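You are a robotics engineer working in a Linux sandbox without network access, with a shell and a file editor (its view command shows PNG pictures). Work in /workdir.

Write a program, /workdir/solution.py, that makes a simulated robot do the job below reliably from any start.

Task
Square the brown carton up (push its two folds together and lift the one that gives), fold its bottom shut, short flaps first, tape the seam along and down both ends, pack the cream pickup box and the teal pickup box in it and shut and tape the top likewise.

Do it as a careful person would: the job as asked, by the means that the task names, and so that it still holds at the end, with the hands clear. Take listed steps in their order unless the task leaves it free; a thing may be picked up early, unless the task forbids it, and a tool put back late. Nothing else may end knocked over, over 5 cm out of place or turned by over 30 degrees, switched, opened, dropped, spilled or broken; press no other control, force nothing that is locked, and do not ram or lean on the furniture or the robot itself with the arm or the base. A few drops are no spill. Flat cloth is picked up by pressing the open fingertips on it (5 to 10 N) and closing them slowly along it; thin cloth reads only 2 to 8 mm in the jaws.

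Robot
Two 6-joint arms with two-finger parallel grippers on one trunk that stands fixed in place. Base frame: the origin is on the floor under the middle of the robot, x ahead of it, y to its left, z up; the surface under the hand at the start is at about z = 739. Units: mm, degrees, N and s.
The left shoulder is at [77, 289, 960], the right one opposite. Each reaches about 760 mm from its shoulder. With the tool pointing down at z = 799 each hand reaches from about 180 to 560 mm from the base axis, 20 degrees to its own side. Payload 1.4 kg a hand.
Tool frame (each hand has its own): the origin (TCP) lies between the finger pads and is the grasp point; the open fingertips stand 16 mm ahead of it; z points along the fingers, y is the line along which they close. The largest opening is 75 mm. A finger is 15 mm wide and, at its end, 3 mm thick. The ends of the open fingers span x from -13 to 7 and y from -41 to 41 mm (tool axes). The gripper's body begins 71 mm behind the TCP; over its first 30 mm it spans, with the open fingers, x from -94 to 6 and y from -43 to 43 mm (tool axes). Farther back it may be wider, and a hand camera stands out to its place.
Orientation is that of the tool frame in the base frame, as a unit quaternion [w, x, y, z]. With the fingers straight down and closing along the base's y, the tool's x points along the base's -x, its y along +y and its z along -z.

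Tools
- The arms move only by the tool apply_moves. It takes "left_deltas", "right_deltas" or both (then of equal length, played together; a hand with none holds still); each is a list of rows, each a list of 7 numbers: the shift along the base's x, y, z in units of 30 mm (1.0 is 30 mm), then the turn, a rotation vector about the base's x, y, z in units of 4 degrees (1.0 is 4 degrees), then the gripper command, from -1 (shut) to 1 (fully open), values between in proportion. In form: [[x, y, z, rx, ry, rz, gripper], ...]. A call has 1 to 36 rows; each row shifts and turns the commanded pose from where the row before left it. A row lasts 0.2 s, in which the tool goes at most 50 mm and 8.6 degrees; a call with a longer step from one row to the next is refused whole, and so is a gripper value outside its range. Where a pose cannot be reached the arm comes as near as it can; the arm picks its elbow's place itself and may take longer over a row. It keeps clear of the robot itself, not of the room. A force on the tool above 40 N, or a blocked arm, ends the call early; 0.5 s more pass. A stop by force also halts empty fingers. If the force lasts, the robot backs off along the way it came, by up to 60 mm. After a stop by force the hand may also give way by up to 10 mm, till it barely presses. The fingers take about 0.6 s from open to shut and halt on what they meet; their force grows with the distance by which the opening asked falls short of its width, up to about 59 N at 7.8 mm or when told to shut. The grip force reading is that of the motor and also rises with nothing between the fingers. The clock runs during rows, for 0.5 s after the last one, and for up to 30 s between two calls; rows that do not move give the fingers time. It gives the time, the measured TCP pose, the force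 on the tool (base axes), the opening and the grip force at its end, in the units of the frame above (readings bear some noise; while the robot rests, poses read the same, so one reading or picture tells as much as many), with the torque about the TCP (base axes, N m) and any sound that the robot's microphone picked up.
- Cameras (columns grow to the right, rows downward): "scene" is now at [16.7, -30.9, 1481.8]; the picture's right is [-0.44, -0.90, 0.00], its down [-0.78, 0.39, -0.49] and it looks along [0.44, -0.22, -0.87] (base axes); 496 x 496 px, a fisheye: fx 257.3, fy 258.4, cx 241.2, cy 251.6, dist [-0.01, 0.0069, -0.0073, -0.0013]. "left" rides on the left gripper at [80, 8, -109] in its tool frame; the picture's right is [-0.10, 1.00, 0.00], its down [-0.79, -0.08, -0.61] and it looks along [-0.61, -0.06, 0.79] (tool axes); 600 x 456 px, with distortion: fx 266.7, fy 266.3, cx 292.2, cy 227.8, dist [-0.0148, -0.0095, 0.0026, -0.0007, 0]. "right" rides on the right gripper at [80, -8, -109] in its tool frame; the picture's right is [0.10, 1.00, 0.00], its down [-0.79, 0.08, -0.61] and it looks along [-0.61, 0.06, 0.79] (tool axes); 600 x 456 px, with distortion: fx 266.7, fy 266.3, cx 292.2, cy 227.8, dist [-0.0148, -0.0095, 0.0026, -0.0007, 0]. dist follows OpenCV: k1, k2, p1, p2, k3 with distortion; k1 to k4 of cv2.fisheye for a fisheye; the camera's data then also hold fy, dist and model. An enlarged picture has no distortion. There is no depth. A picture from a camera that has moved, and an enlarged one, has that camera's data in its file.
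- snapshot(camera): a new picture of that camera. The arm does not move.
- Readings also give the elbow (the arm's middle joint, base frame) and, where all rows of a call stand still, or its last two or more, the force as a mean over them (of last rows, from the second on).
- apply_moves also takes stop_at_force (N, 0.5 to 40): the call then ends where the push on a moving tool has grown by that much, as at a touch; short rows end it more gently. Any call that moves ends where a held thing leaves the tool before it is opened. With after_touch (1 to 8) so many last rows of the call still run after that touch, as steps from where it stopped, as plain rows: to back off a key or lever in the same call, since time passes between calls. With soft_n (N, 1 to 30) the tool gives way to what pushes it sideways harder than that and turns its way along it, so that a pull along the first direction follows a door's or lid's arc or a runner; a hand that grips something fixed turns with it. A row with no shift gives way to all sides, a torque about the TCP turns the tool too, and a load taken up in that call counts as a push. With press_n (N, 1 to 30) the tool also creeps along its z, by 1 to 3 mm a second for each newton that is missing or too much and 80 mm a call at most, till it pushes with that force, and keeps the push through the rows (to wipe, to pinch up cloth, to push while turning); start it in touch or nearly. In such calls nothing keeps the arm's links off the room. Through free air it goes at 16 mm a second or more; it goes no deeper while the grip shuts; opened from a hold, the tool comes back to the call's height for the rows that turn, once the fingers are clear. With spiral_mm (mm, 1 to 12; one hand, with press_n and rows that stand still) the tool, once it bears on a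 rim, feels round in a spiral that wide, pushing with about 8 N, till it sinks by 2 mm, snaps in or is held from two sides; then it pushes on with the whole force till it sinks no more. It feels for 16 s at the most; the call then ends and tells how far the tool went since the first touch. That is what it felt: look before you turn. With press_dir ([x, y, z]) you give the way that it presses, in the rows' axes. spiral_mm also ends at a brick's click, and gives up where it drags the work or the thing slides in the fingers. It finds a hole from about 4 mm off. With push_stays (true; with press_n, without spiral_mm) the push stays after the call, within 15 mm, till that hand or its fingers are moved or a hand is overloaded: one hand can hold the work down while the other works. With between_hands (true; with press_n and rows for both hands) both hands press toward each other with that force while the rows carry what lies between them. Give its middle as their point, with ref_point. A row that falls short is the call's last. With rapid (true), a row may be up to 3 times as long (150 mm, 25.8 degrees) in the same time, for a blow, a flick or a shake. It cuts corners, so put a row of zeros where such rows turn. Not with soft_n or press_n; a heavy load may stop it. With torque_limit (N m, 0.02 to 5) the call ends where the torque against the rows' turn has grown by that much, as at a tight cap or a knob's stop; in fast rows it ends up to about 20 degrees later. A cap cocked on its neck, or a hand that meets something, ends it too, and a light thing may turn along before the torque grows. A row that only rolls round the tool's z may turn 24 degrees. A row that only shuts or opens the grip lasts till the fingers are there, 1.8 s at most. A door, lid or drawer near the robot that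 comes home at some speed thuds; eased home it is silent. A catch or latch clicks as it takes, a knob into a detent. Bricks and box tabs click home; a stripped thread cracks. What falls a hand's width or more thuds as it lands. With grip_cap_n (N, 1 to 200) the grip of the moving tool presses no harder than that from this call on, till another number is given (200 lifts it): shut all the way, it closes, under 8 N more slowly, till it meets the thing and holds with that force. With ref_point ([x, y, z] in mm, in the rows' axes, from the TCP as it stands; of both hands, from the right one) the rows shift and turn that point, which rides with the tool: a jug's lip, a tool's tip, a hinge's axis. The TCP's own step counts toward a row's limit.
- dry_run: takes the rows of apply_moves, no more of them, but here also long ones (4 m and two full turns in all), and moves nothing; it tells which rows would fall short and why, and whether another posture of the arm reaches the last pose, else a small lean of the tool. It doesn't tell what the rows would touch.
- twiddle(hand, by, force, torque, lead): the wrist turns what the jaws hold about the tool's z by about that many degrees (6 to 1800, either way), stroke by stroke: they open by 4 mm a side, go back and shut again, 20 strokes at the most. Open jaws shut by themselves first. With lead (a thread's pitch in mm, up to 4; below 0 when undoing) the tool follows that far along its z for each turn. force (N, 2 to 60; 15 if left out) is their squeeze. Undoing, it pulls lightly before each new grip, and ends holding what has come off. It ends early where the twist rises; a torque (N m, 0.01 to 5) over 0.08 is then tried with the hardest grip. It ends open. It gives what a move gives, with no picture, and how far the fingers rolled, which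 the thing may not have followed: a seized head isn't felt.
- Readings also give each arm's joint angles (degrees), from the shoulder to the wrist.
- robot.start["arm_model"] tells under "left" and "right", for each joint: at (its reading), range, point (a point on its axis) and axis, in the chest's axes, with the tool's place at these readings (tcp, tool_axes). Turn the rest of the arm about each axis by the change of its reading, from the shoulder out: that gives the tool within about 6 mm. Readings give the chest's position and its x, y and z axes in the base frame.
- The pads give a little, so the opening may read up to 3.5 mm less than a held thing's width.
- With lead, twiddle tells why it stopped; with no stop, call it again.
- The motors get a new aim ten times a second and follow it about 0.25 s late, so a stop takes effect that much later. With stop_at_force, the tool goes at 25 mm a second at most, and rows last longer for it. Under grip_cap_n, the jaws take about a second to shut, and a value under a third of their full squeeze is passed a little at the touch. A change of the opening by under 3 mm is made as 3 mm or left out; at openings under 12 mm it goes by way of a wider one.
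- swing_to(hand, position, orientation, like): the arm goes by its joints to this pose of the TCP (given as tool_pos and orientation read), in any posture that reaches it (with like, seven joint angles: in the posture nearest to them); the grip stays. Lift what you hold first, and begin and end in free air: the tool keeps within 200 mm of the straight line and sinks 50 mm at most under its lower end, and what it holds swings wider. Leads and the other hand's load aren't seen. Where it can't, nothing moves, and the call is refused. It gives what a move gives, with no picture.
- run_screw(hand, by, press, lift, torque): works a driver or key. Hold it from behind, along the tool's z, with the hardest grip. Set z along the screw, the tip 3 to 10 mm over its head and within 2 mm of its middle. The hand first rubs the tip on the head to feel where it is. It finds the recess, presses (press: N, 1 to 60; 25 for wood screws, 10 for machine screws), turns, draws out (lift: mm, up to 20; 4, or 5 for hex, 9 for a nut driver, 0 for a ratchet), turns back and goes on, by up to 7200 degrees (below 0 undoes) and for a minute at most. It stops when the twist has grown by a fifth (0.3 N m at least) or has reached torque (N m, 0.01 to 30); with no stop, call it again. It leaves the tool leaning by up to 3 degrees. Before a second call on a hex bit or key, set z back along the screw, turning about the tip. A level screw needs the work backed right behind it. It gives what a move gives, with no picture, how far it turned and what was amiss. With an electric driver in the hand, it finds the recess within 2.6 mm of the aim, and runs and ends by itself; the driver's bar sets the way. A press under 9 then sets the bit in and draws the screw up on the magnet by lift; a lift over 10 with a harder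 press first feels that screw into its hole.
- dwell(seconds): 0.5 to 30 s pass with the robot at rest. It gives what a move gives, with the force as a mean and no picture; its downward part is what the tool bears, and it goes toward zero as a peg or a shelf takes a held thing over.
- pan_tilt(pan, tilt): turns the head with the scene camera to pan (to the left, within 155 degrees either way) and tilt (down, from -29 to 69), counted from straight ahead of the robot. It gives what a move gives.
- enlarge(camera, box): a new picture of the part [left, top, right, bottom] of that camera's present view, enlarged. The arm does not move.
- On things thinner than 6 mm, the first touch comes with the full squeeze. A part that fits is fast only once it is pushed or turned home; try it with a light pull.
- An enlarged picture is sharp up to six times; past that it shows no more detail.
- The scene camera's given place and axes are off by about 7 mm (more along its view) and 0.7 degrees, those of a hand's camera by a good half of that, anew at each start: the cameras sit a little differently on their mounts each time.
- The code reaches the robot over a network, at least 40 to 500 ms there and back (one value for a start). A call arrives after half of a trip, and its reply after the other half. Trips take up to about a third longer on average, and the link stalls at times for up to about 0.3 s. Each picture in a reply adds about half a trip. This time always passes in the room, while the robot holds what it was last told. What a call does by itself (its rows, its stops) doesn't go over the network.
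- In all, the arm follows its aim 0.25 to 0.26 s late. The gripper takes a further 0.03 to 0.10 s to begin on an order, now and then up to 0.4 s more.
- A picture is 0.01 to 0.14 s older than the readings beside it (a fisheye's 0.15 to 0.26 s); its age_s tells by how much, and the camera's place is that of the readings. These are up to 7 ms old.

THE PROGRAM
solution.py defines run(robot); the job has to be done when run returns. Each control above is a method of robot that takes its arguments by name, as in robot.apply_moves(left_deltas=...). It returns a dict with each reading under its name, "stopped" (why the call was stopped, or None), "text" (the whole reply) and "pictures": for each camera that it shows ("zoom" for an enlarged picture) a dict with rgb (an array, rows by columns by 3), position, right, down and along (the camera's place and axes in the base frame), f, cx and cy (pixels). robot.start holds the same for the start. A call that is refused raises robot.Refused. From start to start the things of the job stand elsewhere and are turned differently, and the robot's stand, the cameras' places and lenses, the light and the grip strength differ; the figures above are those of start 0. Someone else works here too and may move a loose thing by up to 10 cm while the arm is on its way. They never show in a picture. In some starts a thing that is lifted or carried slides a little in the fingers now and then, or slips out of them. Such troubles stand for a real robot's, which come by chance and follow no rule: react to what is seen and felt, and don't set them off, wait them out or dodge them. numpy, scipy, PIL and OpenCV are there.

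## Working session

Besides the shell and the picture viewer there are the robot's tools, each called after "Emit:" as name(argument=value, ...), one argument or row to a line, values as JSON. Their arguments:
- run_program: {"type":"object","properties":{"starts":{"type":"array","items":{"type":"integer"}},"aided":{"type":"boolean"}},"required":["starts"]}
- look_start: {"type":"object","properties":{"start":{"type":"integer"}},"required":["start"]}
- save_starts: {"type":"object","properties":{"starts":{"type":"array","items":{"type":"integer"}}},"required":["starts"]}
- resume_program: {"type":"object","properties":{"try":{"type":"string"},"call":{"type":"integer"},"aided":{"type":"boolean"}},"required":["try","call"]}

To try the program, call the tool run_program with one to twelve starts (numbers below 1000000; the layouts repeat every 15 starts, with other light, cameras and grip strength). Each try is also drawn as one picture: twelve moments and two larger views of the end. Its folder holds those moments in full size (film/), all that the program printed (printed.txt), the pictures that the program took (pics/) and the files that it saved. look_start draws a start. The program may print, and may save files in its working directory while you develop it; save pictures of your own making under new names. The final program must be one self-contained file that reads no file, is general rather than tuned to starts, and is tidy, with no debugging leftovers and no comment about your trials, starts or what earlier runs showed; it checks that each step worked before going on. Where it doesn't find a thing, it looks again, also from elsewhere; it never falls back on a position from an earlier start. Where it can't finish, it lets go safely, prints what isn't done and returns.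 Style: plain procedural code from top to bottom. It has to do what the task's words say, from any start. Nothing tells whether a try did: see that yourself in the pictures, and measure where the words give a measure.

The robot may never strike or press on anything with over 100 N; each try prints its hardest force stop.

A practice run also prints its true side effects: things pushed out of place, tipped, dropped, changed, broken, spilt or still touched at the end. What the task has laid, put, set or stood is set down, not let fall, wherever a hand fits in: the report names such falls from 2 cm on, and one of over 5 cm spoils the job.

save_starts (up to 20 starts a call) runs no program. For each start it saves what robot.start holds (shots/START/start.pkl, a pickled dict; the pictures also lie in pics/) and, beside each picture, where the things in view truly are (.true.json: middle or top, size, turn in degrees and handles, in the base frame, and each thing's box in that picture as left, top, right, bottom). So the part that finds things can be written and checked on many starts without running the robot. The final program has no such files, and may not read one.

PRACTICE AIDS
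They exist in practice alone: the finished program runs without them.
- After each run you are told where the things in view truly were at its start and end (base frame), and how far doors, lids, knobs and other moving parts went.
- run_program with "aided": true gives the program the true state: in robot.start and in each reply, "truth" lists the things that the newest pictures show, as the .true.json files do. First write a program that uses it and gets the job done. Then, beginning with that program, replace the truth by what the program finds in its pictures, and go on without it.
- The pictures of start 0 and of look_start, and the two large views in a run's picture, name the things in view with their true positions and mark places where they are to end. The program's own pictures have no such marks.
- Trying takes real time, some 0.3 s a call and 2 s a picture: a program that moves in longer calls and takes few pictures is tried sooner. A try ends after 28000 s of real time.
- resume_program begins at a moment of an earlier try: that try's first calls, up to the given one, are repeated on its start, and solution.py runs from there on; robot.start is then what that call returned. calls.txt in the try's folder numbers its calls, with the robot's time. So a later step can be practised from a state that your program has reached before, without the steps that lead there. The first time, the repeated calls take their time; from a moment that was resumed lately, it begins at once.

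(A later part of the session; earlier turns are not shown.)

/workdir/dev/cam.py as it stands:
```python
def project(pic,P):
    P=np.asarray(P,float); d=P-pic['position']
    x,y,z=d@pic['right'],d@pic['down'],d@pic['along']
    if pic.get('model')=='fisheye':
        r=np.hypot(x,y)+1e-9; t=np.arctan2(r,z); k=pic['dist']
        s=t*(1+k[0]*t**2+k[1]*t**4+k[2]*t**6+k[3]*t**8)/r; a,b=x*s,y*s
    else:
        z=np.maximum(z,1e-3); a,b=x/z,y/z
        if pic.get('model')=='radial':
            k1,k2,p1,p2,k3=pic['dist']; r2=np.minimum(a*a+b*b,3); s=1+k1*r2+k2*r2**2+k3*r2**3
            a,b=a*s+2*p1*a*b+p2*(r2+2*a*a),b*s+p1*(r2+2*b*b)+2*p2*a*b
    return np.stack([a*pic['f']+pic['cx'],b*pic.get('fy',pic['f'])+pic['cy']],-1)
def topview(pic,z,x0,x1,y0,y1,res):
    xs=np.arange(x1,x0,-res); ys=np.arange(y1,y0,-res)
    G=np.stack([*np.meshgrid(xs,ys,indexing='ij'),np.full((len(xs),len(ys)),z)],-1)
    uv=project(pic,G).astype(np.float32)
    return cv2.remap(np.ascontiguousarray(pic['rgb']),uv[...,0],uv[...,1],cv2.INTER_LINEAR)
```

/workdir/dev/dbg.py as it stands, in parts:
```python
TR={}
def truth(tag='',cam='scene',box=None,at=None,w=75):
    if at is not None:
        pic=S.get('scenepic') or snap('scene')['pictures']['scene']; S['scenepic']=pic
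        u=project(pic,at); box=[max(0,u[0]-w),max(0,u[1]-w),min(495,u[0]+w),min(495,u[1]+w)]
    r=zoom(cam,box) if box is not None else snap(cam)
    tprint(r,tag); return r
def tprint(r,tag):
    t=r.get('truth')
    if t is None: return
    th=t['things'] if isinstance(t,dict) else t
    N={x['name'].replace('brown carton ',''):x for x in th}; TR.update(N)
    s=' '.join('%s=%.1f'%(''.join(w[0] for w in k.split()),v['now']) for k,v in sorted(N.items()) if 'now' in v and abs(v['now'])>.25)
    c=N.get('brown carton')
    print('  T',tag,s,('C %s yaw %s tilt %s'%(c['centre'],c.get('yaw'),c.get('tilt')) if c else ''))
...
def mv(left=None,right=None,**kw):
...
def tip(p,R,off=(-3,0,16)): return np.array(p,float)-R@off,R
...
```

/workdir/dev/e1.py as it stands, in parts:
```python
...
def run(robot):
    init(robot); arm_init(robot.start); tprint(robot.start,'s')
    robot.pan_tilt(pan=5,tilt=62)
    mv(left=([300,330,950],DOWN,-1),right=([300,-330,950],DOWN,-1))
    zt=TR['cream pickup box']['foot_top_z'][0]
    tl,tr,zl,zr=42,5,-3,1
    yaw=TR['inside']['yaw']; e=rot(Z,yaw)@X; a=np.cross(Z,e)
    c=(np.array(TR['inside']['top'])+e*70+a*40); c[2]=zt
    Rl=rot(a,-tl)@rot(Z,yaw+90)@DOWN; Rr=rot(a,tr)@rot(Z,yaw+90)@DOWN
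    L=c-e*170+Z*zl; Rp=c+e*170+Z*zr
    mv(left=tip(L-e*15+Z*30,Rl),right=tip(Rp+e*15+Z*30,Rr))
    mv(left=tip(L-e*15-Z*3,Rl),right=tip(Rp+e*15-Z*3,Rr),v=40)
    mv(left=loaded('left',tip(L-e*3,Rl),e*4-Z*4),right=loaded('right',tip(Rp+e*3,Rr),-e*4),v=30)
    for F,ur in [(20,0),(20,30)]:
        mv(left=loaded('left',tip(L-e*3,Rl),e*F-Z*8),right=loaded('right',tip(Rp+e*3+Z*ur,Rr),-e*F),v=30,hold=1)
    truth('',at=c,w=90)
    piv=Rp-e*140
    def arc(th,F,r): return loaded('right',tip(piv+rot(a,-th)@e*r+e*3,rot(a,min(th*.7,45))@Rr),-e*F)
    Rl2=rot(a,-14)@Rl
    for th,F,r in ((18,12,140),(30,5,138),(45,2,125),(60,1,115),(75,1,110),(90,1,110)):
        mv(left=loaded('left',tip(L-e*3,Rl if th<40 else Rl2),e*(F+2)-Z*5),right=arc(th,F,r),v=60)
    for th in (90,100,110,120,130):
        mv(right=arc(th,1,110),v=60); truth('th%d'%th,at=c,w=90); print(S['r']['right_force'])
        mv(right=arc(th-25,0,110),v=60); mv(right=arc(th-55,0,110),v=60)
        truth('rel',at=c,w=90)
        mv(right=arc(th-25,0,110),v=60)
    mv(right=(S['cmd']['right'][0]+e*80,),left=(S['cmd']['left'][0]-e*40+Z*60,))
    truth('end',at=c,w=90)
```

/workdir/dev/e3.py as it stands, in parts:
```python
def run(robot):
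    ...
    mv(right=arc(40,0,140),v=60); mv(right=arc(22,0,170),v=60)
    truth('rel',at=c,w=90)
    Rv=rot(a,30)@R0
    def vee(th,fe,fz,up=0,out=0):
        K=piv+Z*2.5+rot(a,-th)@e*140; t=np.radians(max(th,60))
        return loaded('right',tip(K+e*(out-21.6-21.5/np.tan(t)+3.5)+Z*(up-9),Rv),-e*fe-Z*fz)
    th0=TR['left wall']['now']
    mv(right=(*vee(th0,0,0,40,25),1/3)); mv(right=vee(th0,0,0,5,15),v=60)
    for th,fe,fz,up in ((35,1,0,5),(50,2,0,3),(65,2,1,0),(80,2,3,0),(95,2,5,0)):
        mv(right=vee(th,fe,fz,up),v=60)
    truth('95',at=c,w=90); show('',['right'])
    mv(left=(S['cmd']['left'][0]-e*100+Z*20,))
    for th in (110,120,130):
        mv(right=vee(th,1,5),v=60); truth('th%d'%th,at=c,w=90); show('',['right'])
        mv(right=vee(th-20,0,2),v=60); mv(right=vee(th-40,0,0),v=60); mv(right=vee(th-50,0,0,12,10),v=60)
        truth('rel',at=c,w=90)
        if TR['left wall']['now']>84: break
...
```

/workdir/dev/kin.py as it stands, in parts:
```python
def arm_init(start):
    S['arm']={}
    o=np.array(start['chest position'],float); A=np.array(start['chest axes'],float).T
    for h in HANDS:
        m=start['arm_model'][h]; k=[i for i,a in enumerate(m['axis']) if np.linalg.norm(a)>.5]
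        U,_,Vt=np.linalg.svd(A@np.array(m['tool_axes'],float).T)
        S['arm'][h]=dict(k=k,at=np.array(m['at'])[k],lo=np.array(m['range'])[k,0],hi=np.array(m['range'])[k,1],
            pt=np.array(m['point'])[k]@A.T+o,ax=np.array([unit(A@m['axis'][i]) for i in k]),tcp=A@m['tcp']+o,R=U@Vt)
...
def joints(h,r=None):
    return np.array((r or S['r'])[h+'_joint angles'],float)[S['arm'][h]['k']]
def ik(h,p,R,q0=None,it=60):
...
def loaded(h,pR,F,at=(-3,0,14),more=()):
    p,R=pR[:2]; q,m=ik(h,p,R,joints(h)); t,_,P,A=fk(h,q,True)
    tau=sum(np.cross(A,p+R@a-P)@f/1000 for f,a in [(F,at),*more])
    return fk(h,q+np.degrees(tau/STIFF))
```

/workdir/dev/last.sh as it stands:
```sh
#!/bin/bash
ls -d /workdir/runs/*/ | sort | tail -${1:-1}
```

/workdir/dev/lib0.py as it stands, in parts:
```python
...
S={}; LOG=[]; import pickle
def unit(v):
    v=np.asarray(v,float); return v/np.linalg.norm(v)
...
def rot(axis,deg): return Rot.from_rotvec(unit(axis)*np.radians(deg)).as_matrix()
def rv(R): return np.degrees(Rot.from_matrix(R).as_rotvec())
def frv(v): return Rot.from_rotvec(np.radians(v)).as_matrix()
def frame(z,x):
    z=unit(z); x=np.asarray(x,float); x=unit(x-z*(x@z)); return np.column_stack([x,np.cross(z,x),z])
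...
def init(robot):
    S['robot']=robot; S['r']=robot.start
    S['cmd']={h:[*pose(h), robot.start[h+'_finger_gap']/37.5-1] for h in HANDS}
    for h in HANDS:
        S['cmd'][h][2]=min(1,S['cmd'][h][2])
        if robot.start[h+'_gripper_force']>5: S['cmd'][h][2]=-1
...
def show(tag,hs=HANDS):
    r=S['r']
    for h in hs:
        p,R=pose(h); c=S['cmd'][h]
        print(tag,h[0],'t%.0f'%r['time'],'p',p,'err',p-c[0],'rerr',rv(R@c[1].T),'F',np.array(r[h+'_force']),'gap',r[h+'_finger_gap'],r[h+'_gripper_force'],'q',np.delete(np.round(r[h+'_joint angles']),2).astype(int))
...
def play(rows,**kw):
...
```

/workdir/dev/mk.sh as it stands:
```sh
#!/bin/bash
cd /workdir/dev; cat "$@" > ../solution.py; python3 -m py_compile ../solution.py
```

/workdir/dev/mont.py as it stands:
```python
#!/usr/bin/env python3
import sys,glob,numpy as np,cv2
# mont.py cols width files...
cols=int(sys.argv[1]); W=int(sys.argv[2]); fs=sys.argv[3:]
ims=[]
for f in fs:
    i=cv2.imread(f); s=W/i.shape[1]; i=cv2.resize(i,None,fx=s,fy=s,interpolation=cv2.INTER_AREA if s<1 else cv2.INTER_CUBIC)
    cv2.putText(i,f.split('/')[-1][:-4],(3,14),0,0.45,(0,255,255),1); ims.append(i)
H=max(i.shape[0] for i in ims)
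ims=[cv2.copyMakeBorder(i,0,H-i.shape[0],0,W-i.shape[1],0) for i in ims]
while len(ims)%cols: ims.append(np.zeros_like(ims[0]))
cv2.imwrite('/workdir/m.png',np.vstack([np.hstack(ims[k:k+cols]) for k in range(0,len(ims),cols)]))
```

Emit:
run_program(
  starts=[7],
  aided=true,
)

```text
start 7: the program ran to its end; ended at 60 s after 52 calls; force stops 0; side effects: none; picture: runs/015_start7/film.png
truly, at the start (base frame, mm): cream pickup box middle [253.0, -195.0, 755.0], turned -36.0 degrees; brown carton inside top [299.0, 141.0, 811.0], turned -77.0 degrees; teal pickup box middle [374.0, -220.0, 755.0], turned -57.0 degrees; brown carton left wall middle [331.0, 179.0, 746.0], turned to 2.0 degrees (shut 90.0, open 0.0); brown carton left bottom flap middle [255.0, 162.0, 746.0], turned to 0.0 degrees (shut 90.0, open 0.0); brown carton front bottom flap middle [258.0, 132.0, 740.0], turned to 0.0 degrees (shut 90.0, open 0.0); brown carton left top flap middle [406.0, 197.0, 746.0], turned to 0.0 degrees (shut 90.0, open 0.0); brown carton front top flap middle [417.0, 168.0, 740.0], turned to 0.0 degrees (shut 90.0, open 0.0); brown carton back wall middle [369.0, 14.0, 748.0], turned to 178.0 degrees (shut 90.0, open 0.0); brown carton back bottom flap middle [290.0, -5.0, 748.0], turned to 0.0 degrees (shut 90.0, open 0.0); brown carton back top flap middle [449.0, 32.0, 748.0], turned to 0.0 degrees (shut 90.0, open 0.0); carton leaflet middle [648.0, -24.0, 871.0], turned -101.0 degrees; red tape gun middle [413.0, 458.0, 767.0], turned -29.0 degrees; green jack plug middle [481.0, -459.0, 780.0], turned -93.0 degrees
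truly, at the end (base frame, mm): brown carton middle [322.0, 250.0, 740.0], turned -77.0 degrees; cream pickup box middle [253.0, -195.0, 755.0], turned -36.0 degrees; brown carton inside top [284.0, 241.0, 811.0], turned -77.0 degrees; teal pickup box middle [374.0, -220.0, 755.0], turned -57.0 degrees; brown carton left wall middle [314.0, 288.0, 775.0], turned to 27.4 degrees (shut 90.0, open 0.0); brown carton left bottom flap middle [238.0, 271.0, 775.0], turned to 0.0 degrees (shut 90.0, open 0.0); brown carton back wall middle [349.0, 129.0, 808.0], turned to 152.7 degrees (shut 90.0, open 0.0); brown carton left top flap middle [389.0, 305.0, 775.0], turned to 0.0 degrees (shut 90.0, open 0.0); brown carton right wall middle [358.0, 91.0, 772.0], turned to 27.3 degrees (shut 90.0, open 0.0); brown carton back bottom flap middle [270.0, 111.0, 808.0], turned to 0.0 degrees (shut 90.0, open 0.0); brown carton right bottom flap middle [282.0, 74.0, 772.0], turned to -0.0 degrees (shut 90.0, open 0.0); brown carton back top flap middle [429.0, 146.0, 808.0], turned to 0.0 degrees (shut 90.0, open 0.0); brown carton right top flap middle [433.0, 108.0, 772.0], turned to -0.0 degrees (shut 90.0, open 0.0); brown carton front bottom flap middle [243.0, 232.0, 740.0], turned to 0.6 degrees (shut 90.0, open 0.0); brown carton front top flap middle [402.0, 268.0, 740.0], turned to 1.2 degrees (shut 90.0, open 0.0); red tape gun middle [413.0, 458.0, 767.0], turned -29.0 degrees
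truly, parts that move: brown carton left wall turns from 90 (shut) to 0 (open) degrees: 2 at the start, 2 to 84.4 on the way, 27.4 at the end; brown carton left bottom flap turns from 90 (shut) to 0 (open) degrees: 0 at the start, 0 to 0 on the way, 0 at the end; brown carton front bottom flap turns from 90 (shut) to 0 (open) degrees: 0 at the start, 0 to 0.6 on the way, 0.6 at the end; brown carton left top flap turns from 90 (shut) to 0 (open) degrees: 0 at the start, 0 to 0 on the way, 0 at the end; brown carton front top flap turns from 90 (shut) to 0 (open) degrees: 0 at the start, 0 to 1.3 on the way, 1.2 at the end; brown carton back wall turns from 90 (shut) to 0 (open) degrees: 178 at the start, 95.6 to 178 on the way, 152.7 at the end; brown carton back bottom flap turns from 90 (shut) to 0 (open) degrees: 0 at the start, 0 to 0 on the way, 0 at the end; brown carton back top flap turns from 90 (shut) to 0 (open) degrees: 0 at the start, 0 to 0 on the way, 0 at the end
  T s bw=178.0 lw=2.0 
  T  bw=169.1 lw=10.9 C [339.0, 150.0, 740.0] yaw -78.0 tilt 0
  T 62 bw=138.7 lw=41.3 rw=41.3 C [338.0, 154.0, 740.0] yaw -79.0 tilt 0
  T rel bw=167.7 lw=12.3 C [340.0, 154.0, 740.0] yaw -78.0 tilt 0
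  T 95 bw=95.6 ftf=1.1 lw=84.4 rw=84.4 
 r t33 p [357.5  62.4 888.3] err [ 8.6 -7.2 20. ] rerr [ 1.  -1.  -0.4] F [-1.5 -5.3  3.6] gap 52.2 14.1 q [39 42 73 51 64 30]
  T th110 bw=148.9 fbf=0.6 ftf=1.2 lw=31.1 C [323.0, 245.0, 740.0] yaw -77.0 tilt 0
 r t35 p [341.9  93.1 862. ] err [-1.  -0.3  4.8] rerr [0.6 0.1 0.1] F [-3.1 -2.9 -0.1] gap 49.6 0.1 q [44 47 70 49 66 34]
  T rel bw=148.9 fbf=0.6 ftf=1.2 lw=31.1 rw=31.1 C [323.0, 245.0, 740.0] yaw -77.0 tilt 0
  T th120 bw=148.9 fbf=0.6 ftf=1.2 lw=31.1 rw=31.1 C [323.0, 245.0, 740.0] yaw -77.0 tilt 0
 r t44 p [340.7 110.2 851.4] err [2.1 0.3 5.3] rerr [ 0.5 -0.   0.1] F [-0.9 -1.4  0. ] gap 49.6 0.0 q [45 51 66 49 67 35]
  T rel bw=148.9 fbf=0.6 ftf=1.2 lw=31.1 rw=31.1 C [323.0, 245.0, 740.0] yaw -77.0 tilt 0
  T th130 bw=152.5 fbf=0.6 ftf=1.2 lw=27.5 rw=27.5 C [322.0, 250.0, 740.0] yaw -77.0 tilt 0
 r t52 p [336.8 122.7 839.1] err [ 1.8 -0.5  7.6] rerr [0.3 0.2 0.1] F [-1.9 -1.3  0.3] gap 49.6 0.1 q [47 53 64 48 67 37]
  T rel bw=152.7 fbf=0.6 ftf=1.2 lw=27.4 rw=27.3 C [322.0, 250.0, 740.0] yaw -77.0 tilt 0
  T end bw=152.7 fbf=0.6 ftf=1.2 lw=27.4 rw=27.3 C [322.0, 250.0, 740.0] yaw -77.0 tilt 0
```

```bash
cd /workdir; python3 dev/mont.py 3 400 $(ls runs/015_start7/pics/*zoom.png | head -6)
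```

```text
(no output)
```

View /workdir/m.png

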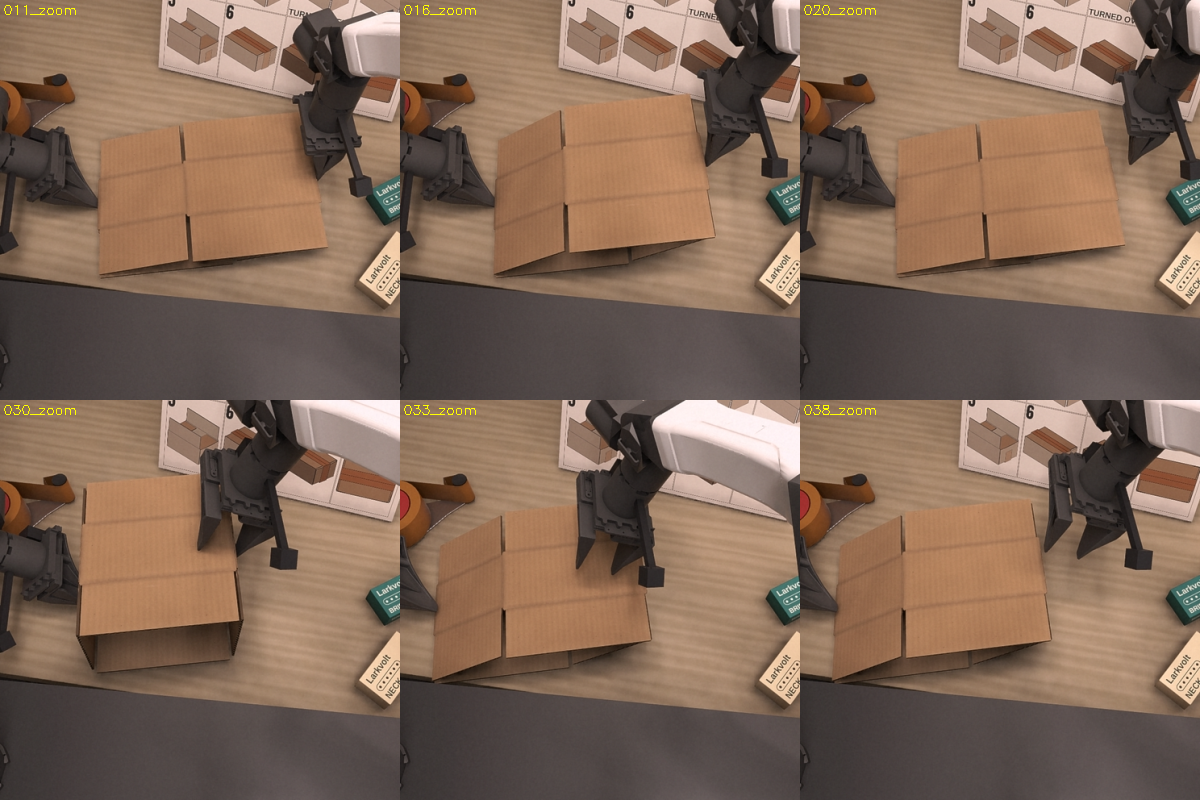

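```bash
cd /workdir/dev; python3 - <<'E'
s=open('e3.py').read()
i=s.index("    for th,fe,fz,up in")
s=s[:i]+'''    Rl2=rot(a,-14)@Rl
    for th,fe,fz,up in ((35,1,0,5),(50,3,0,3),(65,4,1,0),(80,5,3,0),(95,5,5,0),(105,4,8,0),(115,2.5,10,0)):
        mv(left=loaded('left',tip(L-e*3,Rl2),e*(fe)-Z*4),right=vee(th,fe,fz,up),v=60)
        if th>90: truth('%d'%th,at=c,w=90); show('',['right'])
    mv(left=loaded('left',tip(L-e*3,Rl2),-Z*3),right=vee(122,0.5,11),v=60)
    truth('122',at=c,w=90); show('',['right'])
    mv(left=(S['cmd']['left'][0]-e*130+Z*130,))
    for th,fz in ((135,9),(150,7),(165,7)):
        mv(right=vee(th-7,0,fz),v=60); mv(right=vee(th,0,fz),v=60); truth('th%d'%th,at=c,w=90); show('',['right'])
    robot.dwell(seconds=5); truth('dw',at=c,w=90)
    for th,fz in ((150,4),(135,3),(120,2),(105,1),(90,0),(75,0),(60,0)):
        mv(right=vee(th+7,0,fz),v=60); mv(right=vee(th,0,fz),v=60); truth('th%d'%th,at=c,w=90); show('',['right'])
    mv(right=(S['cmd']['right'][0]+e*80+Z*50,),v=50)
    truth('end',at=c,w=90)
'''
s=s.replace("""        return loaded('right',tip(K+e*(out-21.6-21.5/np.tan(t)+3.5)+Z*(up-9),Rv),-e*fe-Z*fz)""",
"""        ta=np.interp(th,[115,165],[30,3]); s,k=np.sin(np.radians(ta)),np.cos(np.radians(ta))
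        d=np.interp(th,[115,140],[-43.2-21.5/np.tan(min(t,2))+3.5,-30])
        return loaded('right',tip(K+e*(out+d+25*k)+Z*(up+3.5-25*s),rot(a,ta)@R0),-e*fe-Z*fz,(-3,25,16))""")
open('e3.py','w').write(s)
E
./mk.sh lib0.py kin.py cam.py dbg.py e3.py
```

```text
(no output)
```

Emit:
run_program(
  starts=[7],
  aided=true,
)

```text
start 7: the program ran to its end; ended at 69 s after 66 calls; force stops 0; side effects: none; picture: runs/016_start7/film.png
truly, at the start (base frame, mm): cream pickup box middle [253.0, -195.0, 755.0], turned -36.0 degrees; brown carton inside top [299.0, 141.0, 811.0], turned -77.0 degrees; teal pickup box middle [374.0, -220.0, 755.0], turned -57.0 degrees; brown carton left wall middle [331.0, 179.0, 746.0], turned to 2.0 degrees (shut 90.0, open 0.0); brown carton left bottom flap middle [255.0, 162.0, 746.0], turned to 0.0 degrees (shut 90.0, open 0.0); brown carton front bottom flap middle [258.0, 132.0, 740.0], turned to 0.0 degrees (shut 90.0, open 0.0); brown carton left top flap middle [406.0, 197.0, 746.0], turned to 0.0 degrees (shut 90.0, open 0.0); brown carton front top flap middle [417.0, 168.0, 740.0], turned to 0.0 degrees (shut 90.0, open 0.0); brown carton back wall middle [369.0, 14.0, 748.0], turned to 178.0 degrees (shut 90.0, open 0.0); brown carton back bottom flap middle [290.0, -5.0, 748.0], turned to 0.0 degrees (shut 90.0, open 0.0); brown carton back top flap middle [449.0, 32.0, 748.0], turned to 0.0 degrees (shut 90.0, open 0.0); carton leaflet middle [648.0, -24.0, 871.0], turned -101.0 degrees; red tape gun middle [413.0, 458.0, 767.0], turned -29.0 degrees; green jack plug middle [481.0, -459.0, 780.0], turned -93.0 degrees
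truly, at the end (base frame, mm): brown carton middle [346.0, 141.0, 740.0], turned -80.0 degrees; cream pickup box middle [253.0, -195.0, 755.0], turned -36.0 degrees; brown carton inside top [307.0, 134.0, 811.0], turned -80.0 degrees; teal pickup box middle [336.0, -289.0, 755.0], turned -56.0 degrees; brown carton right wall middle [367.0, 20.0, 808.0], turned to 72.6 degrees (shut 90.0, open 0.0); brown carton right bottom flap middle [290.0, 7.0, 808.0], turned to -0.0 degrees (shut 90.0, open 0.0); brown carton right top flap middle [443.0, 33.0, 808.0], turned to -0.0 degrees (shut 90.0, open 0.0); brown carton left wall middle [332.0, 220.0, 809.0], turned to 72.6 degrees (shut 90.0, open 0.0); brown carton back wall middle [353.0, 100.0, 877.0], turned to 107.4 degrees (shut 90.0, open 0.0); brown carton left bottom flap middle [255.0, 207.0, 809.0], turned to 0.0 degrees (shut 90.0, open 0.0); red tape gun middle [414.0, 459.0, 767.0], turned -29.0 degrees; brown carton back bottom flap middle [273.0, 86.0, 877.0], turned to 0.0 degrees (shut 90.0, open 0.0); brown carton back top flap middle [433.0, 114.0, 877.0], turned to 0.0 degrees (shut 90.0, open 0.0); brown carton left top flap middle [408.0, 233.0, 809.0], turned to 0.8 degrees (shut 90.0, open 0.0); carton leaflet middle [648.0, -24.0, 871.0], turned -101.0 degrees; brown carton front bottom flap middle [265.0, 127.0, 740.0], turned to 0.0 degrees (shut 90.0, open 0.0)
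truly, parts that move: brown carton left wall turns from 90 (shut) to 0 (open) degrees: 2 at the start, 2 to 135 on the way, 72.6 at the end; brown carton left bottom flap turns from 90 (shut) to 0 (open) degrees: 0 at the start, 0 to 0 on the way, 0 at the end; brown carton front bottom flap turns from 90 (shut) to 0 (open) degrees: 0 at the start, 0 to 0 on the way, 0 at the end; brown carton left top flap turns from 90 (shut) to 0 (open) degrees: 0 at the start, 0 to 0.9 on the way, 0.8 at the end; brown carton front top flap turns from 90 (shut) to 0 (open) degrees: 0 at the start, 0 to 0.2 on the way, 0.2 at the end; brown carton back wall turns from 90 (shut) to 0 (open) degrees: 178 at the start, 45 to 178 on the way, 107.4 at the end; brown carton back bottom flap turns from 90 (shut) to 0 (open) degrees: 0 at the start, 0 to 0 on the way, 0 at the end; brown carton back top flap turns from 90 (shut) to 0 (open) degrees: 0 at the start, 0 to 0 on the way, 0 at the end
.7 82.5 84.6 42.9] 1.6513839682502294
  T th150 bw=45.0 ltf=0.9 lw=135.0 rw=135.0 C [348.0, 133.0, 740.0] yaw -81.0 tilt 0
 r t42 p [334.7 133.9 852.4] err [30.9 11.8 90.1] rerr [10.6 -2.9 -1.7] F [ 2.9 -6.8 22.8] gap 50.3 0.1 q [51 74 18 83 80 41]
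!!! reach right [288.  110.  737.3] [56.3 87.3 17.5 84.3 87.6 44.7] 1.450240294404722
!!! reach right [282.5 104.7 728.1] [56.9 88.8 16.7 85.3 88.8 45.3] 0.6885187599728297
!!! reach right [277.   99.5 719. ] [57.5 90.  16.8 85.9 90.  45.9] 0.7573423258970884
  T th165 bw=45.0 ltf=0.9 lw=135.0 rw=135.0 C [348.0, 133.0, 740.0] yaw -81.0 tilt 0
 r t44 p [329.8 133.9 846.7] err [ 52.8  34.4 127.7] rerr [17.3 -6.  -2.7] F [ 5.5 -8.9 33.6] gap 50.3 0.2 q [53 74 18 83 85 44]
  T dw bw=45.0 ltf=0.9 lw=135.0 rw=135.0 C [347.0, 134.0, 740.0] yaw -81.0 tilt 0
!!! reach right [292.4 120.9 751.6] [56.1 85.7 17.  83.4 86.1 44.4] 1.015746992674842
!!! reach right [305.8 130.9 774.6] [54.6 83.1 16.7 82.1 83.4 42.8] 0.6799418773659198
  T th150 bw=45.0 ltf=0.9 lw=135.0 rw=135.0 C [347.0, 134.0, 740.0] yaw -81.0 tilt 0
 r t53 p [333.1 136.6 854.6] err [27.3  5.7 80. ] rerr [ 7.  -3.9 -2.5] F [ 3.1 -7.3 20.8] gap 50.0 0.0 q [52 75 15 84 82 43]
!!! reach right [329.5 150.8 821.4] [52.8 77.8 16.8 78.5 79.6 40.7] 0.8210698178886204
  T th135 bw=45.0 ltf=0.9 lw=135.0 rw=135.0 C [346.0, 150.0, 740.0] yaw -80.0 tilt 0
 r t56 p [337.  147.9 854.1] err [ 3.   6.6 17.6] rerr [ 2.7 -0.1 -0.2] F [2.6 2.  5.5] gap 50.7 0.7 q [51 64 39 66 75 40]
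  T th120 bw=53.2 ltf=0.8 lw=126.8 rw=126.8 C [345.0, 141.0, 740.0] yaw -80.0 tilt 0
 r t58 p [341.  122.5 863.9] err [0.2 7.7 4.9] rerr [1.5 0.3 0. ] F [2.2 3.6 1.6] gap 50.7 0.5 q [46 52 61 52 68 37]
  T th105 bw=66.7 ltf=0.8 lw=113.3 rw=113.3 C [345.0, 141.0, 740.0] yaw -80.0 tilt 0
 r t60 p [348.   94.4 878.3] err [-0.   5.6  1.5] rerr [ 1.1  0.6 -0. ] F [1.  0.  1.3] gap 50.7 0.4 q [43 46 69 49 64 34]
  T th90 bw=80.1 ltf=0.8 lw=99.9 rw=99.9 C [346.0, 141.0, 740.0] yaw -80.0 tilt 0
 r t62 p [357.5  65.6 887.1] err [2.2 3.9 0.7] rerr [0.6 0.6 0.1] F [1.1 1.3 0.5] gap 50.7 0.0 q [39 43 73 50 62 30]
  T th75 bw=91.4 ltf=0.8 lw=88.6 rw=88.6 
 r t64 p [362.1  38.4 887.7] err [-0.   6.4  6.1] rerr [1.3 0.9 0.2] F [0.8 1.1 2. ] gap 50.7 0.2 q [36 40 77 50 61 26]
  T th60 bw=101.0 ltf=0.8 lw=79.0 rw=79.0 
 r t66 p [366.4  15.3 883.2] err [-1.8  9.7 15.6] rerr [2.8 1.5 0.3] F [1.7 0.7 4.5] gap 50.7 0.7 q [33 39 82 48 59 23]
  T end bw=107.4 ltf=0.8 lw=72.6 rw=72.6 C [346.0, 141.0, 740.0] yaw -80.0 tilt 0
```

```bash
cd /workdir; grep -v reach runs/016_start7/printed.txt | head -16; sed -n 28,42p runs/016_start7/calls.txt | tr '\n' ';'
cat > dev/res.py <<'E'
#!/usr/bin/env python3
# res.py run call -> dev/_res.py with the commanded poses at that call
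import sys,pickle,glob,numpy as np
d=glob.glob('/workdir/runs/%s*'%sys.argv[1])[0]; n=int(sys.argv[2])
t=[float(l.split()[1]) for l in open(d+'/calls.txt') if l.split() and l.split()[0]==str(n)][0]
L=[l for l in pickle.load(open(d+'/log.pkl','rb')) if l[1]['time']<=t+.11][-1]
print(d,t,L[1]['time'])
open('/workdir/dev/_res.py','w').write('import pickle\nRES=pickle.loads(%r)\n'%pickle.dumps((L[0],L[2] if len(L)>2 else None)))
E
python3 dev/res.py 016 35
```

```text
  T s bw=178.0 lw=2.0 
  T  bw=169.4 lw=10.6 C [338.0, 150.0, 740.0] yaw -78.0 tilt 0
  T 62 bw=139.0 lw=41.0 rw=41.0 C [337.0, 153.0, 740.0] yaw -79.0 tilt 0
  T rel bw=168.3 lw=11.7 C [340.0, 153.0, 740.0] yaw -78.0 tilt 0
  T 95 bw=86.2 lw=93.8 rw=93.8 C [346.0, 153.0, 741.0] yaw -81.0 tilt 1
 r t32 p [351.1  76.4 887.8] err [ 5.3 -3.7 15.7] rerr [ 1.1 -0.8 -0.5] F [-1.6 -4.5  1.9] gap 51.1 4.3 q [41 42 73 48 63 31]
  T 105 bw=74.4 lw=105.6 rw=105.6 C [346.0, 153.0, 741.0] yaw -81.0 tilt 1
 r t34 p [347.5  98.5 882.3] err [ 6.9 11.6 31.1] rerr [ 4.8 -1.5  0. ] F [-1.5 -2.9  7.1] gap 51.1 3.2 q [43 45 70 48 64 33]
  T 115 bw=63.6 lw=116.4 rw=116.4 C [346.0, 153.0, 741.0] yaw -81.0 tilt 1
 r t34 p [344.3 116.5 873. ] err [ 8.4 25.  43.4] rerr [ 8.4 -1.6  0.6] F [-1.2 -0.7  6.3] gap 51.1 1.8 q [45 48 67 47 65 35]
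  T 122 bw=45.0 lw=135.0 rw=135.0 C [348.0, 121.0, 740.0] yaw -81.0 tilt 0
 r t36 p [340.5 117.7 849. ] err [ 6.7 23.8 33. ] rerr [ 7.8 -1.1  0.3] F [-2.4 -1.4  4.6] gap 50.7 2.0 q [47 53 61 53 70 36]
  T th135 bw=45.0 ltf=0.9 lw=135.0 rw=135.0 C [348.0, 133.0, 740.0] yaw -81.0 tilt 0
 r t40 p [338.4 132.  852.9] err [ 7.5  8.1 44.3] rerr [ 5.3 -0.1 -0. ] F [ 1.  -2.8 10.6] gap 50.3 0.1 q [50 63 39 68 76 38]
  T th150 bw=45.0 ltf=0.9 lw=135.0 rw=135.0 C [348.0, 133.0, 740.0] yaw -81.0 tilt 0
 r t42 p [334.7 133.9 852.4] err [30.9 11.8 90.1] rerr [10.6 -2.9 -1.7] F [ 2.9 -6.8 22.8] gap 50.3 0.1 q [51 74 18 83 80 41]
28 34.5 s apply_moves;29 34.6 s enlarge;30 35.7 s apply_moves;31 35.8 s enlarge;32 37.8 s apply_moves;33 38.7 s apply_moves;34 39.7 s apply_moves;35 39.8 s enlarge;36 40.9 s apply_moves;37 42.3 s apply_moves;38 42.3 s enlarge;39 43.6 s apply_moves;40 44.5 s apply_moves;41 44.6 s enlarge;42 50.2 s dwell;/workdir/runs/016_start7 39.8 39.7
```

```bash
cd /workdir/dev; cat > e4.py <<'E'
def run(robot):
    init(robot); arm_init(robot.start); tprint(robot.start,'s')
    S['cmd']={h:[c[0],c[1],float(c[2])] for h,c in RES[0].items()}
    c=np.array([350,120,800.]); e=rot(Z,-80)@X
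    for d in (Z*30,Z*20+e*8,Z*15+e*15,Z*12+e*15,Z*10+e*15,Z*10+e*15,Z*10+e*15,Z*10+e*15,Z*40+e*40):
        mv(right=(S['cmd']['right'][0]+d,),v=40); truth('',at=c,w=90)
    robot.dwell(seconds=20); truth('dw',at=c,w=90)
E
./mk.sh _res.py lib0.py kin.py cam.py dbg.py e4.py
```

```text
(no output)
```

Emit:
resume_program(
  try="016_start7",
  call=35,
  aided=true,
)

```text
start 7: the program ran to its end; ended at 73 s after 21 calls; force stops 0; side effects: none; picture: runs/017_start7/film.png
truly, at the start (base frame, mm): cream pickup box middle [253.0, -195.0, 755.0], turned -36.0 degrees; brown carton inside top [299.0, 141.0, 811.0], turned -77.0 degrees; teal pickup box middle [374.0, -220.0, 755.0], turned -57.0 degrees; brown carton left wall middle [331.0, 179.0, 746.0], turned to 2.0 degrees (shut 90.0, open 0.0); brown carton left bottom flap middle [255.0, 162.0, 746.0], turned to 0.0 degrees (shut 90.0, open 0.0); brown carton front bottom flap middle [258.0, 132.0, 740.0], turned to 0.0 degrees (shut 90.0, open 0.0); brown carton left top flap middle [406.0, 197.0, 746.0], turned to 0.0 degrees (shut 90.0, open 0.0); brown carton front top flap middle [417.0, 168.0, 740.0], turned to 0.0 degrees (shut 90.0, open 0.0); brown carton back wall middle [369.0, 14.0, 748.0], turned to 178.0 degrees (shut 90.0, open 0.0); brown carton back bottom flap middle [290.0, -5.0, 748.0], turned to 0.0 degrees (shut 90.0, open 0.0); brown carton back top flap middle [449.0, 32.0, 748.0], turned to 0.0 degrees (shut 90.0, open 0.0); carton leaflet middle [648.0, -24.0, 871.0], turned -101.0 degrees; red tape gun middle [413.0, 458.0, 767.0], turned -29.0 degrees; green jack plug middle [481.0, -459.0, 780.0], turned -93.0 degrees
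truly, at the end (base frame, mm): brown carton middle [340.0, 125.0, 740.0], turned -83.0 degrees; cream pickup box middle [253.0, -195.0, 755.0], turned -36.0 degrees; brown carton inside top [301.0, 121.0, 811.0], turned -83.0 degrees; teal pickup box middle [336.0, -289.0, 755.0], turned -56.0 degrees; brown carton right wall middle [353.0, 24.0, 812.0], turned to 89.8 degrees (shut 90.0, open 0.0); brown carton back wall middle [340.0, 125.0, 883.0], turned to 90.2 degrees (shut 90.0, open 0.0); brown carton right bottom flap middle [276.0, 15.0, 811.0], turned to -0.0 degrees (shut 90.0, open 0.0); brown carton right top flap middle [430.0, 34.0, 811.0], turned to -0.0 degrees (shut 90.0, open 0.0); brown carton left wall middle [328.0, 226.0, 812.0], turned to 89.8 degrees (shut 90.0, open 0.0); brown carton back bottom flap middle [260.0, 115.0, 883.0], turned to 0.0 degrees (shut 90.0, open 0.0); brown carton back top flap middle [421.0, 135.0, 883.0], turned to 0.0 degrees (shut 90.0, open 0.0); brown carton left bottom flap middle [251.0, 217.0, 812.0], turned to 0.0 degrees (shut 90.0, open 0.0); red tape gun middle [414.0, 459.0, 767.0], turned -29.0 degrees; brown carton left top flap middle [405.0, 236.0, 812.0], turned to 0.9 degrees (shut 90.0, open 0.0); brown carton front bottom flap middle [260.0, 115.0, 740.0], turned to 0.0 degrees (shut 90.0, open 0.0); brown carton front top flap middle [421.0, 136.0, 740.0], turned to 0.2 degrees (shut 90.0, open 0.0)
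truly, parts that move: brown carton left wall turns from 90 (shut) to 0 (open) degrees: 2 at the start, 2 to 135 on the way, 89.8 at the end; brown carton left bottom flap turns from 90 (shut) to 0 (open) degrees: 0 at the start, 0 to 0 on the way, 0 at the end; brown carton front bottom flap turns from 90 (shut) to 0 (open) degrees: 0 at the start, 0 to 0 on the way, 0 at the end; brown carton left top flap turns from 90 (shut) to 0 (open) degrees: 0 at the start, 0 to 0.9 on the way, 0.9 at the end; brown carton front top flap turns from 90 (shut) to 0 (open) degrees: 0 at the start, 0 to 0.2 on the way, 0.2 at the end; brown carton back wall turns from 90 (shut) to 0 (open) degrees: 178 at the start, 45 to 178 on the way, 90.2 at the end; brown carton back bottom flap turns from 90 (shut) to 0 (open) degrees: 0 at the start, 0 to 0 on the way, 0 at the end; brown carton back top flap turns from 90 (shut) to 0 (open) degrees: 0 at the start, 0 to 0 on the way, 0 at the end
  T s bw=45.0 ltf=0.9 lw=135.0 rw=135.0 C [348.0, 133.0, 740.0] yaw -81.0 tilt 0
  T  bw=45.0 ltf=0.9 lw=135.0 rw=135.0 C [348.0, 133.0, 740.0] yaw -81.0 tilt 0
  T  bw=47.9 ltf=0.9 lw=132.1 rw=132.1 C [342.0, 128.0, 740.0] yaw -83.0 tilt 0
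  T  bw=52.6 ltf=0.9 lw=127.4 rw=127.4 C [340.0, 126.0, 740.0] yaw -83.0 tilt 0
  T  bw=61.3 ltf=0.9 lw=118.7 rw=118.7 C [340.0, 126.0, 740.0] yaw -83.0 tilt 0
  T  bw=69.4 ltf=0.9 lw=110.6 rw=110.6 C [340.0, 126.0, 740.0] yaw -83.0 tilt 0
  T  bw=82.8 ltf=0.9 lw=97.2 rw=97.2 C [340.0, 125.0, 740.0] yaw -83.0 tilt 0
  T  bw=90.0 ltf=0.9 lw=90.0 rw=90.0 C [340.0, 125.0, 740.0] yaw -83.0 tilt 0
  T  bw=90.2 ltf=0.9 lw=89.8 rw=89.8 
  T  bw=90.2 ltf=0.9 lw=89.8 rw=89.8 
  T dw bw=90.2 ltf=0.9 lw=89.8 rw=89.8
```

```bash
cd /workdir/dev
cat >> lib0.py <<'E'
def path(left=None,right=None,v=150,w=35,**kw):
    T={h:t for h,t in (('left',left),('right',right)) if t is not None}
    cur={h:list(S['cmd'][h]) for h in T}; rows={h:[] for h in T}; qs={h:joints(h) for h in T}; worst=(99,)
    for i in range(len(next(iter(T.values())))):
        N=1; D={}
        for h in T:
            c=cur[h]; t=[c[k] if k>=len(T[h][i]) or T[h][i][k] is None else T[h][i][k] for k in range(3)]
            D[h]=(np.array(t[0],float)-c[0],rv(t[1]@c[1].T),t[2]); cur[h]=t
            for s in (.5,1):
                qs[h],m=ik(h,c[0]+s*D[h][0],frv(s*D[h][1])@c[1],qs[h])
                if m<worst[0]: worst=(m,h,i,qs[h])
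            N=max(N,int(np.ceil(np.linalg.norm(D[h][0])/(v*.2))),int(np.ceil(np.linalg.norm(D[h][1])/(w*.2))))
        for h,d in D.items(): rows[h]+=[[*(d[0]/N/30),*(d[1]/N/4),d[2]]]*N
    if worst[0]<2: print('!!! reach',worst)
    r=play(rows,**kw)
    for l in r['text'].split('\n'):
        if 'short' in l or 'sound' in l or 'heard' in l: print('  !!',l[:160])
    return r
def resume(robot):
    init(robot); arm_init(robot.start)
    S['cmd']={h:[c[0],c[1],float(c[2])] for h,c in RES[0].items()}
E
cat > e5.py <<'E'
def squeeze(c,e,pitch,F,out=0,tilt=30):
    a=np.cross(Z,e); o={}
    for h,n in (('left',e),('right',-e)):
        d=rot(-e,pitch)@a; R=frame(n+d*np.tan(np.radians(tilt)),d)
        o[h]=(*loaded(h,tip(c-n*(103.5+out),R,(-13,0,16)),n*F+Z*(.5 if F else 0),(-13,0,16)),.8)
    return o
def seq(L): return {h:[o[h] for o in L] for h in L[0]}
def run(robot):
    resume(robot); truth('',at=[350,120,800],w=90)
    c=(np.array(TR['left wall']['centre'])+TR['right wall']['centre'])/2; e=rot(Z,TR['inside']['yaw'])@X; zt=738
    path(**seq([squeeze(c+Z*90,e,70,0,60),squeeze(c,e,40,0,30)])); show('pre')
    path(**seq([squeeze(c,e,40,0),squeeze(c,e,40,6)]),v=40); show('sq'); truth('',at=c,w=90)
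    path(**seq([squeeze(c+Z*85,e,40,6)]),v=80); truth('',at=c,w=90)
    c2=np.array([380,20,zt+160.]); e2=-Y
    path(**seq([squeeze(c+Z*85+(c2-c-Z*85)*s,unit(e+(e2-e)*s),40+90*s,6) for s in np.linspace(0,1,16)[1:]])); show('turned'); truth('',at=c2,w=90)
    c2[2]=zt+116
    path(**seq([squeeze(c2,e2,130,6)]),v=40); truth('',at=c2,w=90)
    path(**seq([squeeze(c2,e2,130,0),squeeze(c2,e2,130,0,40)]),v=40); truth('',at=c2,w=90)
E
python3 res.py 017 56 || tail -3 ../runs/017_start7/calls.txt; ./mk.sh _res.py lib0.py kin.py cam.py dbg.py e5.py
```

```text
/workdir/runs/017_start7 73.1 52.4
```

Emit:
resume_program(
  try="017_start7",
  call=54,
  aided=true,
)

```text
start 7: the program ran to its end; ended at 66 s after 13 calls; force stops 0; side effects: none; picture: runs/018_start7/film.png
truly, at the start (base frame, mm): cream pickup box middle [253.0, -195.0, 755.0], turned -36.0 degrees; brown carton inside top [299.0, 141.0, 811.0], turned -77.0 degrees; teal pickup box middle [374.0, -220.0, 755.0], turned -57.0 degrees; brown carton left wall middle [331.0, 179.0, 746.0], turned to 2.0 degrees (shut 90.0, open 0.0); brown carton left bottom flap middle [255.0, 162.0, 746.0], turned to 0.0 degrees (shut 90.0, open 0.0); brown carton front bottom flap middle [258.0, 132.0, 740.0], turned to 0.0 degrees (shut 90.0, open 0.0); brown carton left top flap middle [406.0, 197.0, 746.0], turned to 0.0 degrees (shut 90.0, open 0.0); brown carton front top flap middle [417.0, 168.0, 740.0], turned to 0.0 degrees (shut 90.0, open 0.0); brown carton back wall middle [369.0, 14.0, 748.0], turned to 178.0 degrees (shut 90.0, open 0.0); brown carton back bottom flap middle [290.0, -5.0, 748.0], turned to 0.0 degrees (shut 90.0, open 0.0); brown carton back top flap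 middle [449.0, 32.0, 748.0], turned to 0.0 degrees (shut 90.0, open 0.0); carton leaflet middle [648.0, -24.0, 871.0], turned -101.0 degrees; red tape gun middle [413.0, 458.0, 767.0], turned -29.0 degrees; green jack plug middle [481.0, -459.0, 780.0], turned -93.0 degrees
truly, at the end (base frame, mm): brown carton middle [340.0, 125.0, 740.0], turned -83.0 degrees; cream pickup box middle [253.0, -195.0, 755.0], turned -36.0 degrees; teal pickup box middle [336.0, -289.0, 755.0], turned -56.0 degrees; brown carton left wall middle [328.0, 226.0, 812.0], turned to 89.8 degrees (shut 90.0, open 0.0); brown carton left top flap middle [405.0, 236.0, 812.0], turned to 0.9 degrees (shut 90.0, open 0.0); brown carton left bottom flap middle [251.0, 217.0, 812.0], turned to 0.0 degrees (shut 90.0, open 0.0); brown carton right wall middle [353.0, 24.0, 812.0], turned to 89.8 degrees (shut 90.0, open 0.0); brown carton back wall middle [340.0, 125.0, 883.0], turned to 90.2 degrees (shut 90.0, open 0.0); brown carton right bottom flap middle [276.0, 15.0, 811.0], turned to -0.0 degrees (shut 90.0, open 0.0); brown carton back top flap middle [421.0, 135.0, 883.0], turned to 0.0 degrees (shut 90.0, open 0.0); brown carton right top flap middle [430.0, 34.0, 811.0], turned to -0.0 degrees (shut 90.0, open 0.0); brown carton back bottom flap middle [260.0, 115.0, 883.0], turned to 0.0 degrees (shut 90.0, open 0.0); red tape gun middle [414.0, 459.0, 767.0], turned -29.0 degrees; brown carton front top flap middle [421.0, 136.0, 740.0], turned to 0.2 degrees (shut 90.0, open 0.0); brown carton front bottom flap middle [260.0, 115.0, 740.0], turned to 0.0 degrees (shut 90.0, open 0.0); carton leaflet middle [648.0, -24.0, 871.0], turned -101.0 degrees
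truly, parts that move: brown carton left wall turns from 90 (shut) to 0 (open) degrees: 2 at the start, 2 to 135 on the way, 89.8 at the end; brown carton left bottom flap turns from 90 (shut) to 0 (open) degrees: 0 at the start, 0 to 0 on the way, 0 at the end; brown carton front bottom flap turns from 90 (shut) to 0 (open) degrees: 0 at the start, 0 to 0 on the way, 0 at the end; brown carton left top flap turns from 90 (shut) to 0 (open) degrees: 0 at the start, 0 to 0.9 on the way, 0.9 at the end; brown carton front top flap turns from 90 (shut) to 0 (open) degrees: 0 at the start, 0 to 0.2 on the way, 0.2 at the end; brown carton back wall turns from 90 (shut) to 0 (open) degrees: 178 at the start, 45 to 178 on the way, 90.2 at the end; brown carton back bottom flap turns from 90 (shut) to 0 (open) degrees: 0 at the start, 0 to 0 on the way, 0 at the end; brown carton back top flap turns from 90 (shut) to 0 (open) degrees: 0 at the start, 0 to 0 on the way, 0 at the end
  T  bw=90.2 ltf=0.9 lw=89.8 rw=89.8 C [340.0, 125.0, 740.0] yaw -83.0 tilt 0
!!! reach (np.float64(-23.78425568219774), 'left', 1, array([ -30.7,    9. ,  145.3,   37.4,   24.7, -141.8]))
  !! left hand out of reach, approached as far as the arm can: row 14 (row 14: joint 6 at its end (1 is at the shoulder); short by 4.0 mm and 6.0 degrees)
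pre l t56 p [312.3 325.  890. ] err [-11.9  47.1  80.2] rerr [-10.   48.4  11. ] F [1.3 1.5 0.2] gap 67.3 0.2 q [ -33   11  126   66   34 -117]
pre r t56 p [364.7 -46.9 904.9] err [  3.  -19.5  95. ] rerr [ -6.5  38.8 -11.3] F [-0.1  0.8 -0.4] gap 67.3 0.1 q [ 28   6 129   4  49 -50]
!!! reach (np.float64(-7.192281548993037), 'left', 0, array([ -24.6,   20.5,  164.2,  -22.5,   19.7, -125.2]))
sq l t58 p [308.  280.1 897. ] err [-12.2  46.4  80.2] rerr [-7.  48.3  7.7] F [-1.3 -1.3  0.6] gap 67.3 0.1 q [ -26    7  131   61   29 -112]
sq r t58 p [351.7  -3.4 918.4] err [  2.6 -25.5  91. ] rerr [-9.6 39.4 -9.7] F [ 0.5 -0.7 -0.9] gap 67.3 0.1 q [ 34   7 128  -1  49 -47]
  T  bw=90.2 ltf=0.9 lw=89.8 rw=89.8 C [340.0, 125.0, 740.0] yaw -83.0 tilt 0
  T  bw=90.2 ltf=0.9 lw=89.8 rw=89.8 C [340.0, 125.0, 740.0] yaw -83.0 tilt 0
  !! left hand out of reach, approached as far as the arm can: row 4 (row 4: joint 4 at its end (1 is at the shoulder); short by 6.0 mm and 5.0 degrees)
turned l t62 p [323.9 255.2 986.3] err [-55.7 127.9  81.5] rerr [  6.1 -23.1  13.2] F [-1.4 -0.4 -0.5] gap 67.3 0.1 q [-17   9 106  87  31 -97]
turned r t62 p [ 359.6  -29.5 1009.4] err [-19.1  58.  103.8] rerr [ -8.1 -29.8   2.5] F [-1.3  0.2 -0.9] gap 67.3 0.1 q [ 26  13  93  50  38 -48]
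  T  bw=90.2 ltf=0.9 lw=89.8 rw=89.8 C [340.0, 125.0, 740.0] yaw -83.0 tilt 0
  T  bw=90.2 ltf=0.9 lw=89.8 rw=89.8 C [340.0, 125.0, 740.0] yaw -83.0 tilt 0
!!! reach (np.float64(0.4957473823218521), 'left', 1, array([ -0.8,  51.1,  82.5,  87.5,  30.5, -91.3]))
  T  bw=90.2 ltf=0.9 lw=89.8 rw=89.8 C [340.0, 125.0, 740.0] yaw -83.0 tilt 0
```

```bash
cd /workdir; python3 dev/mont.py 3 400 $(ls $(dev/last.sh)/pics/*zoom.png | tail -6)
```

```text
(no output)
```

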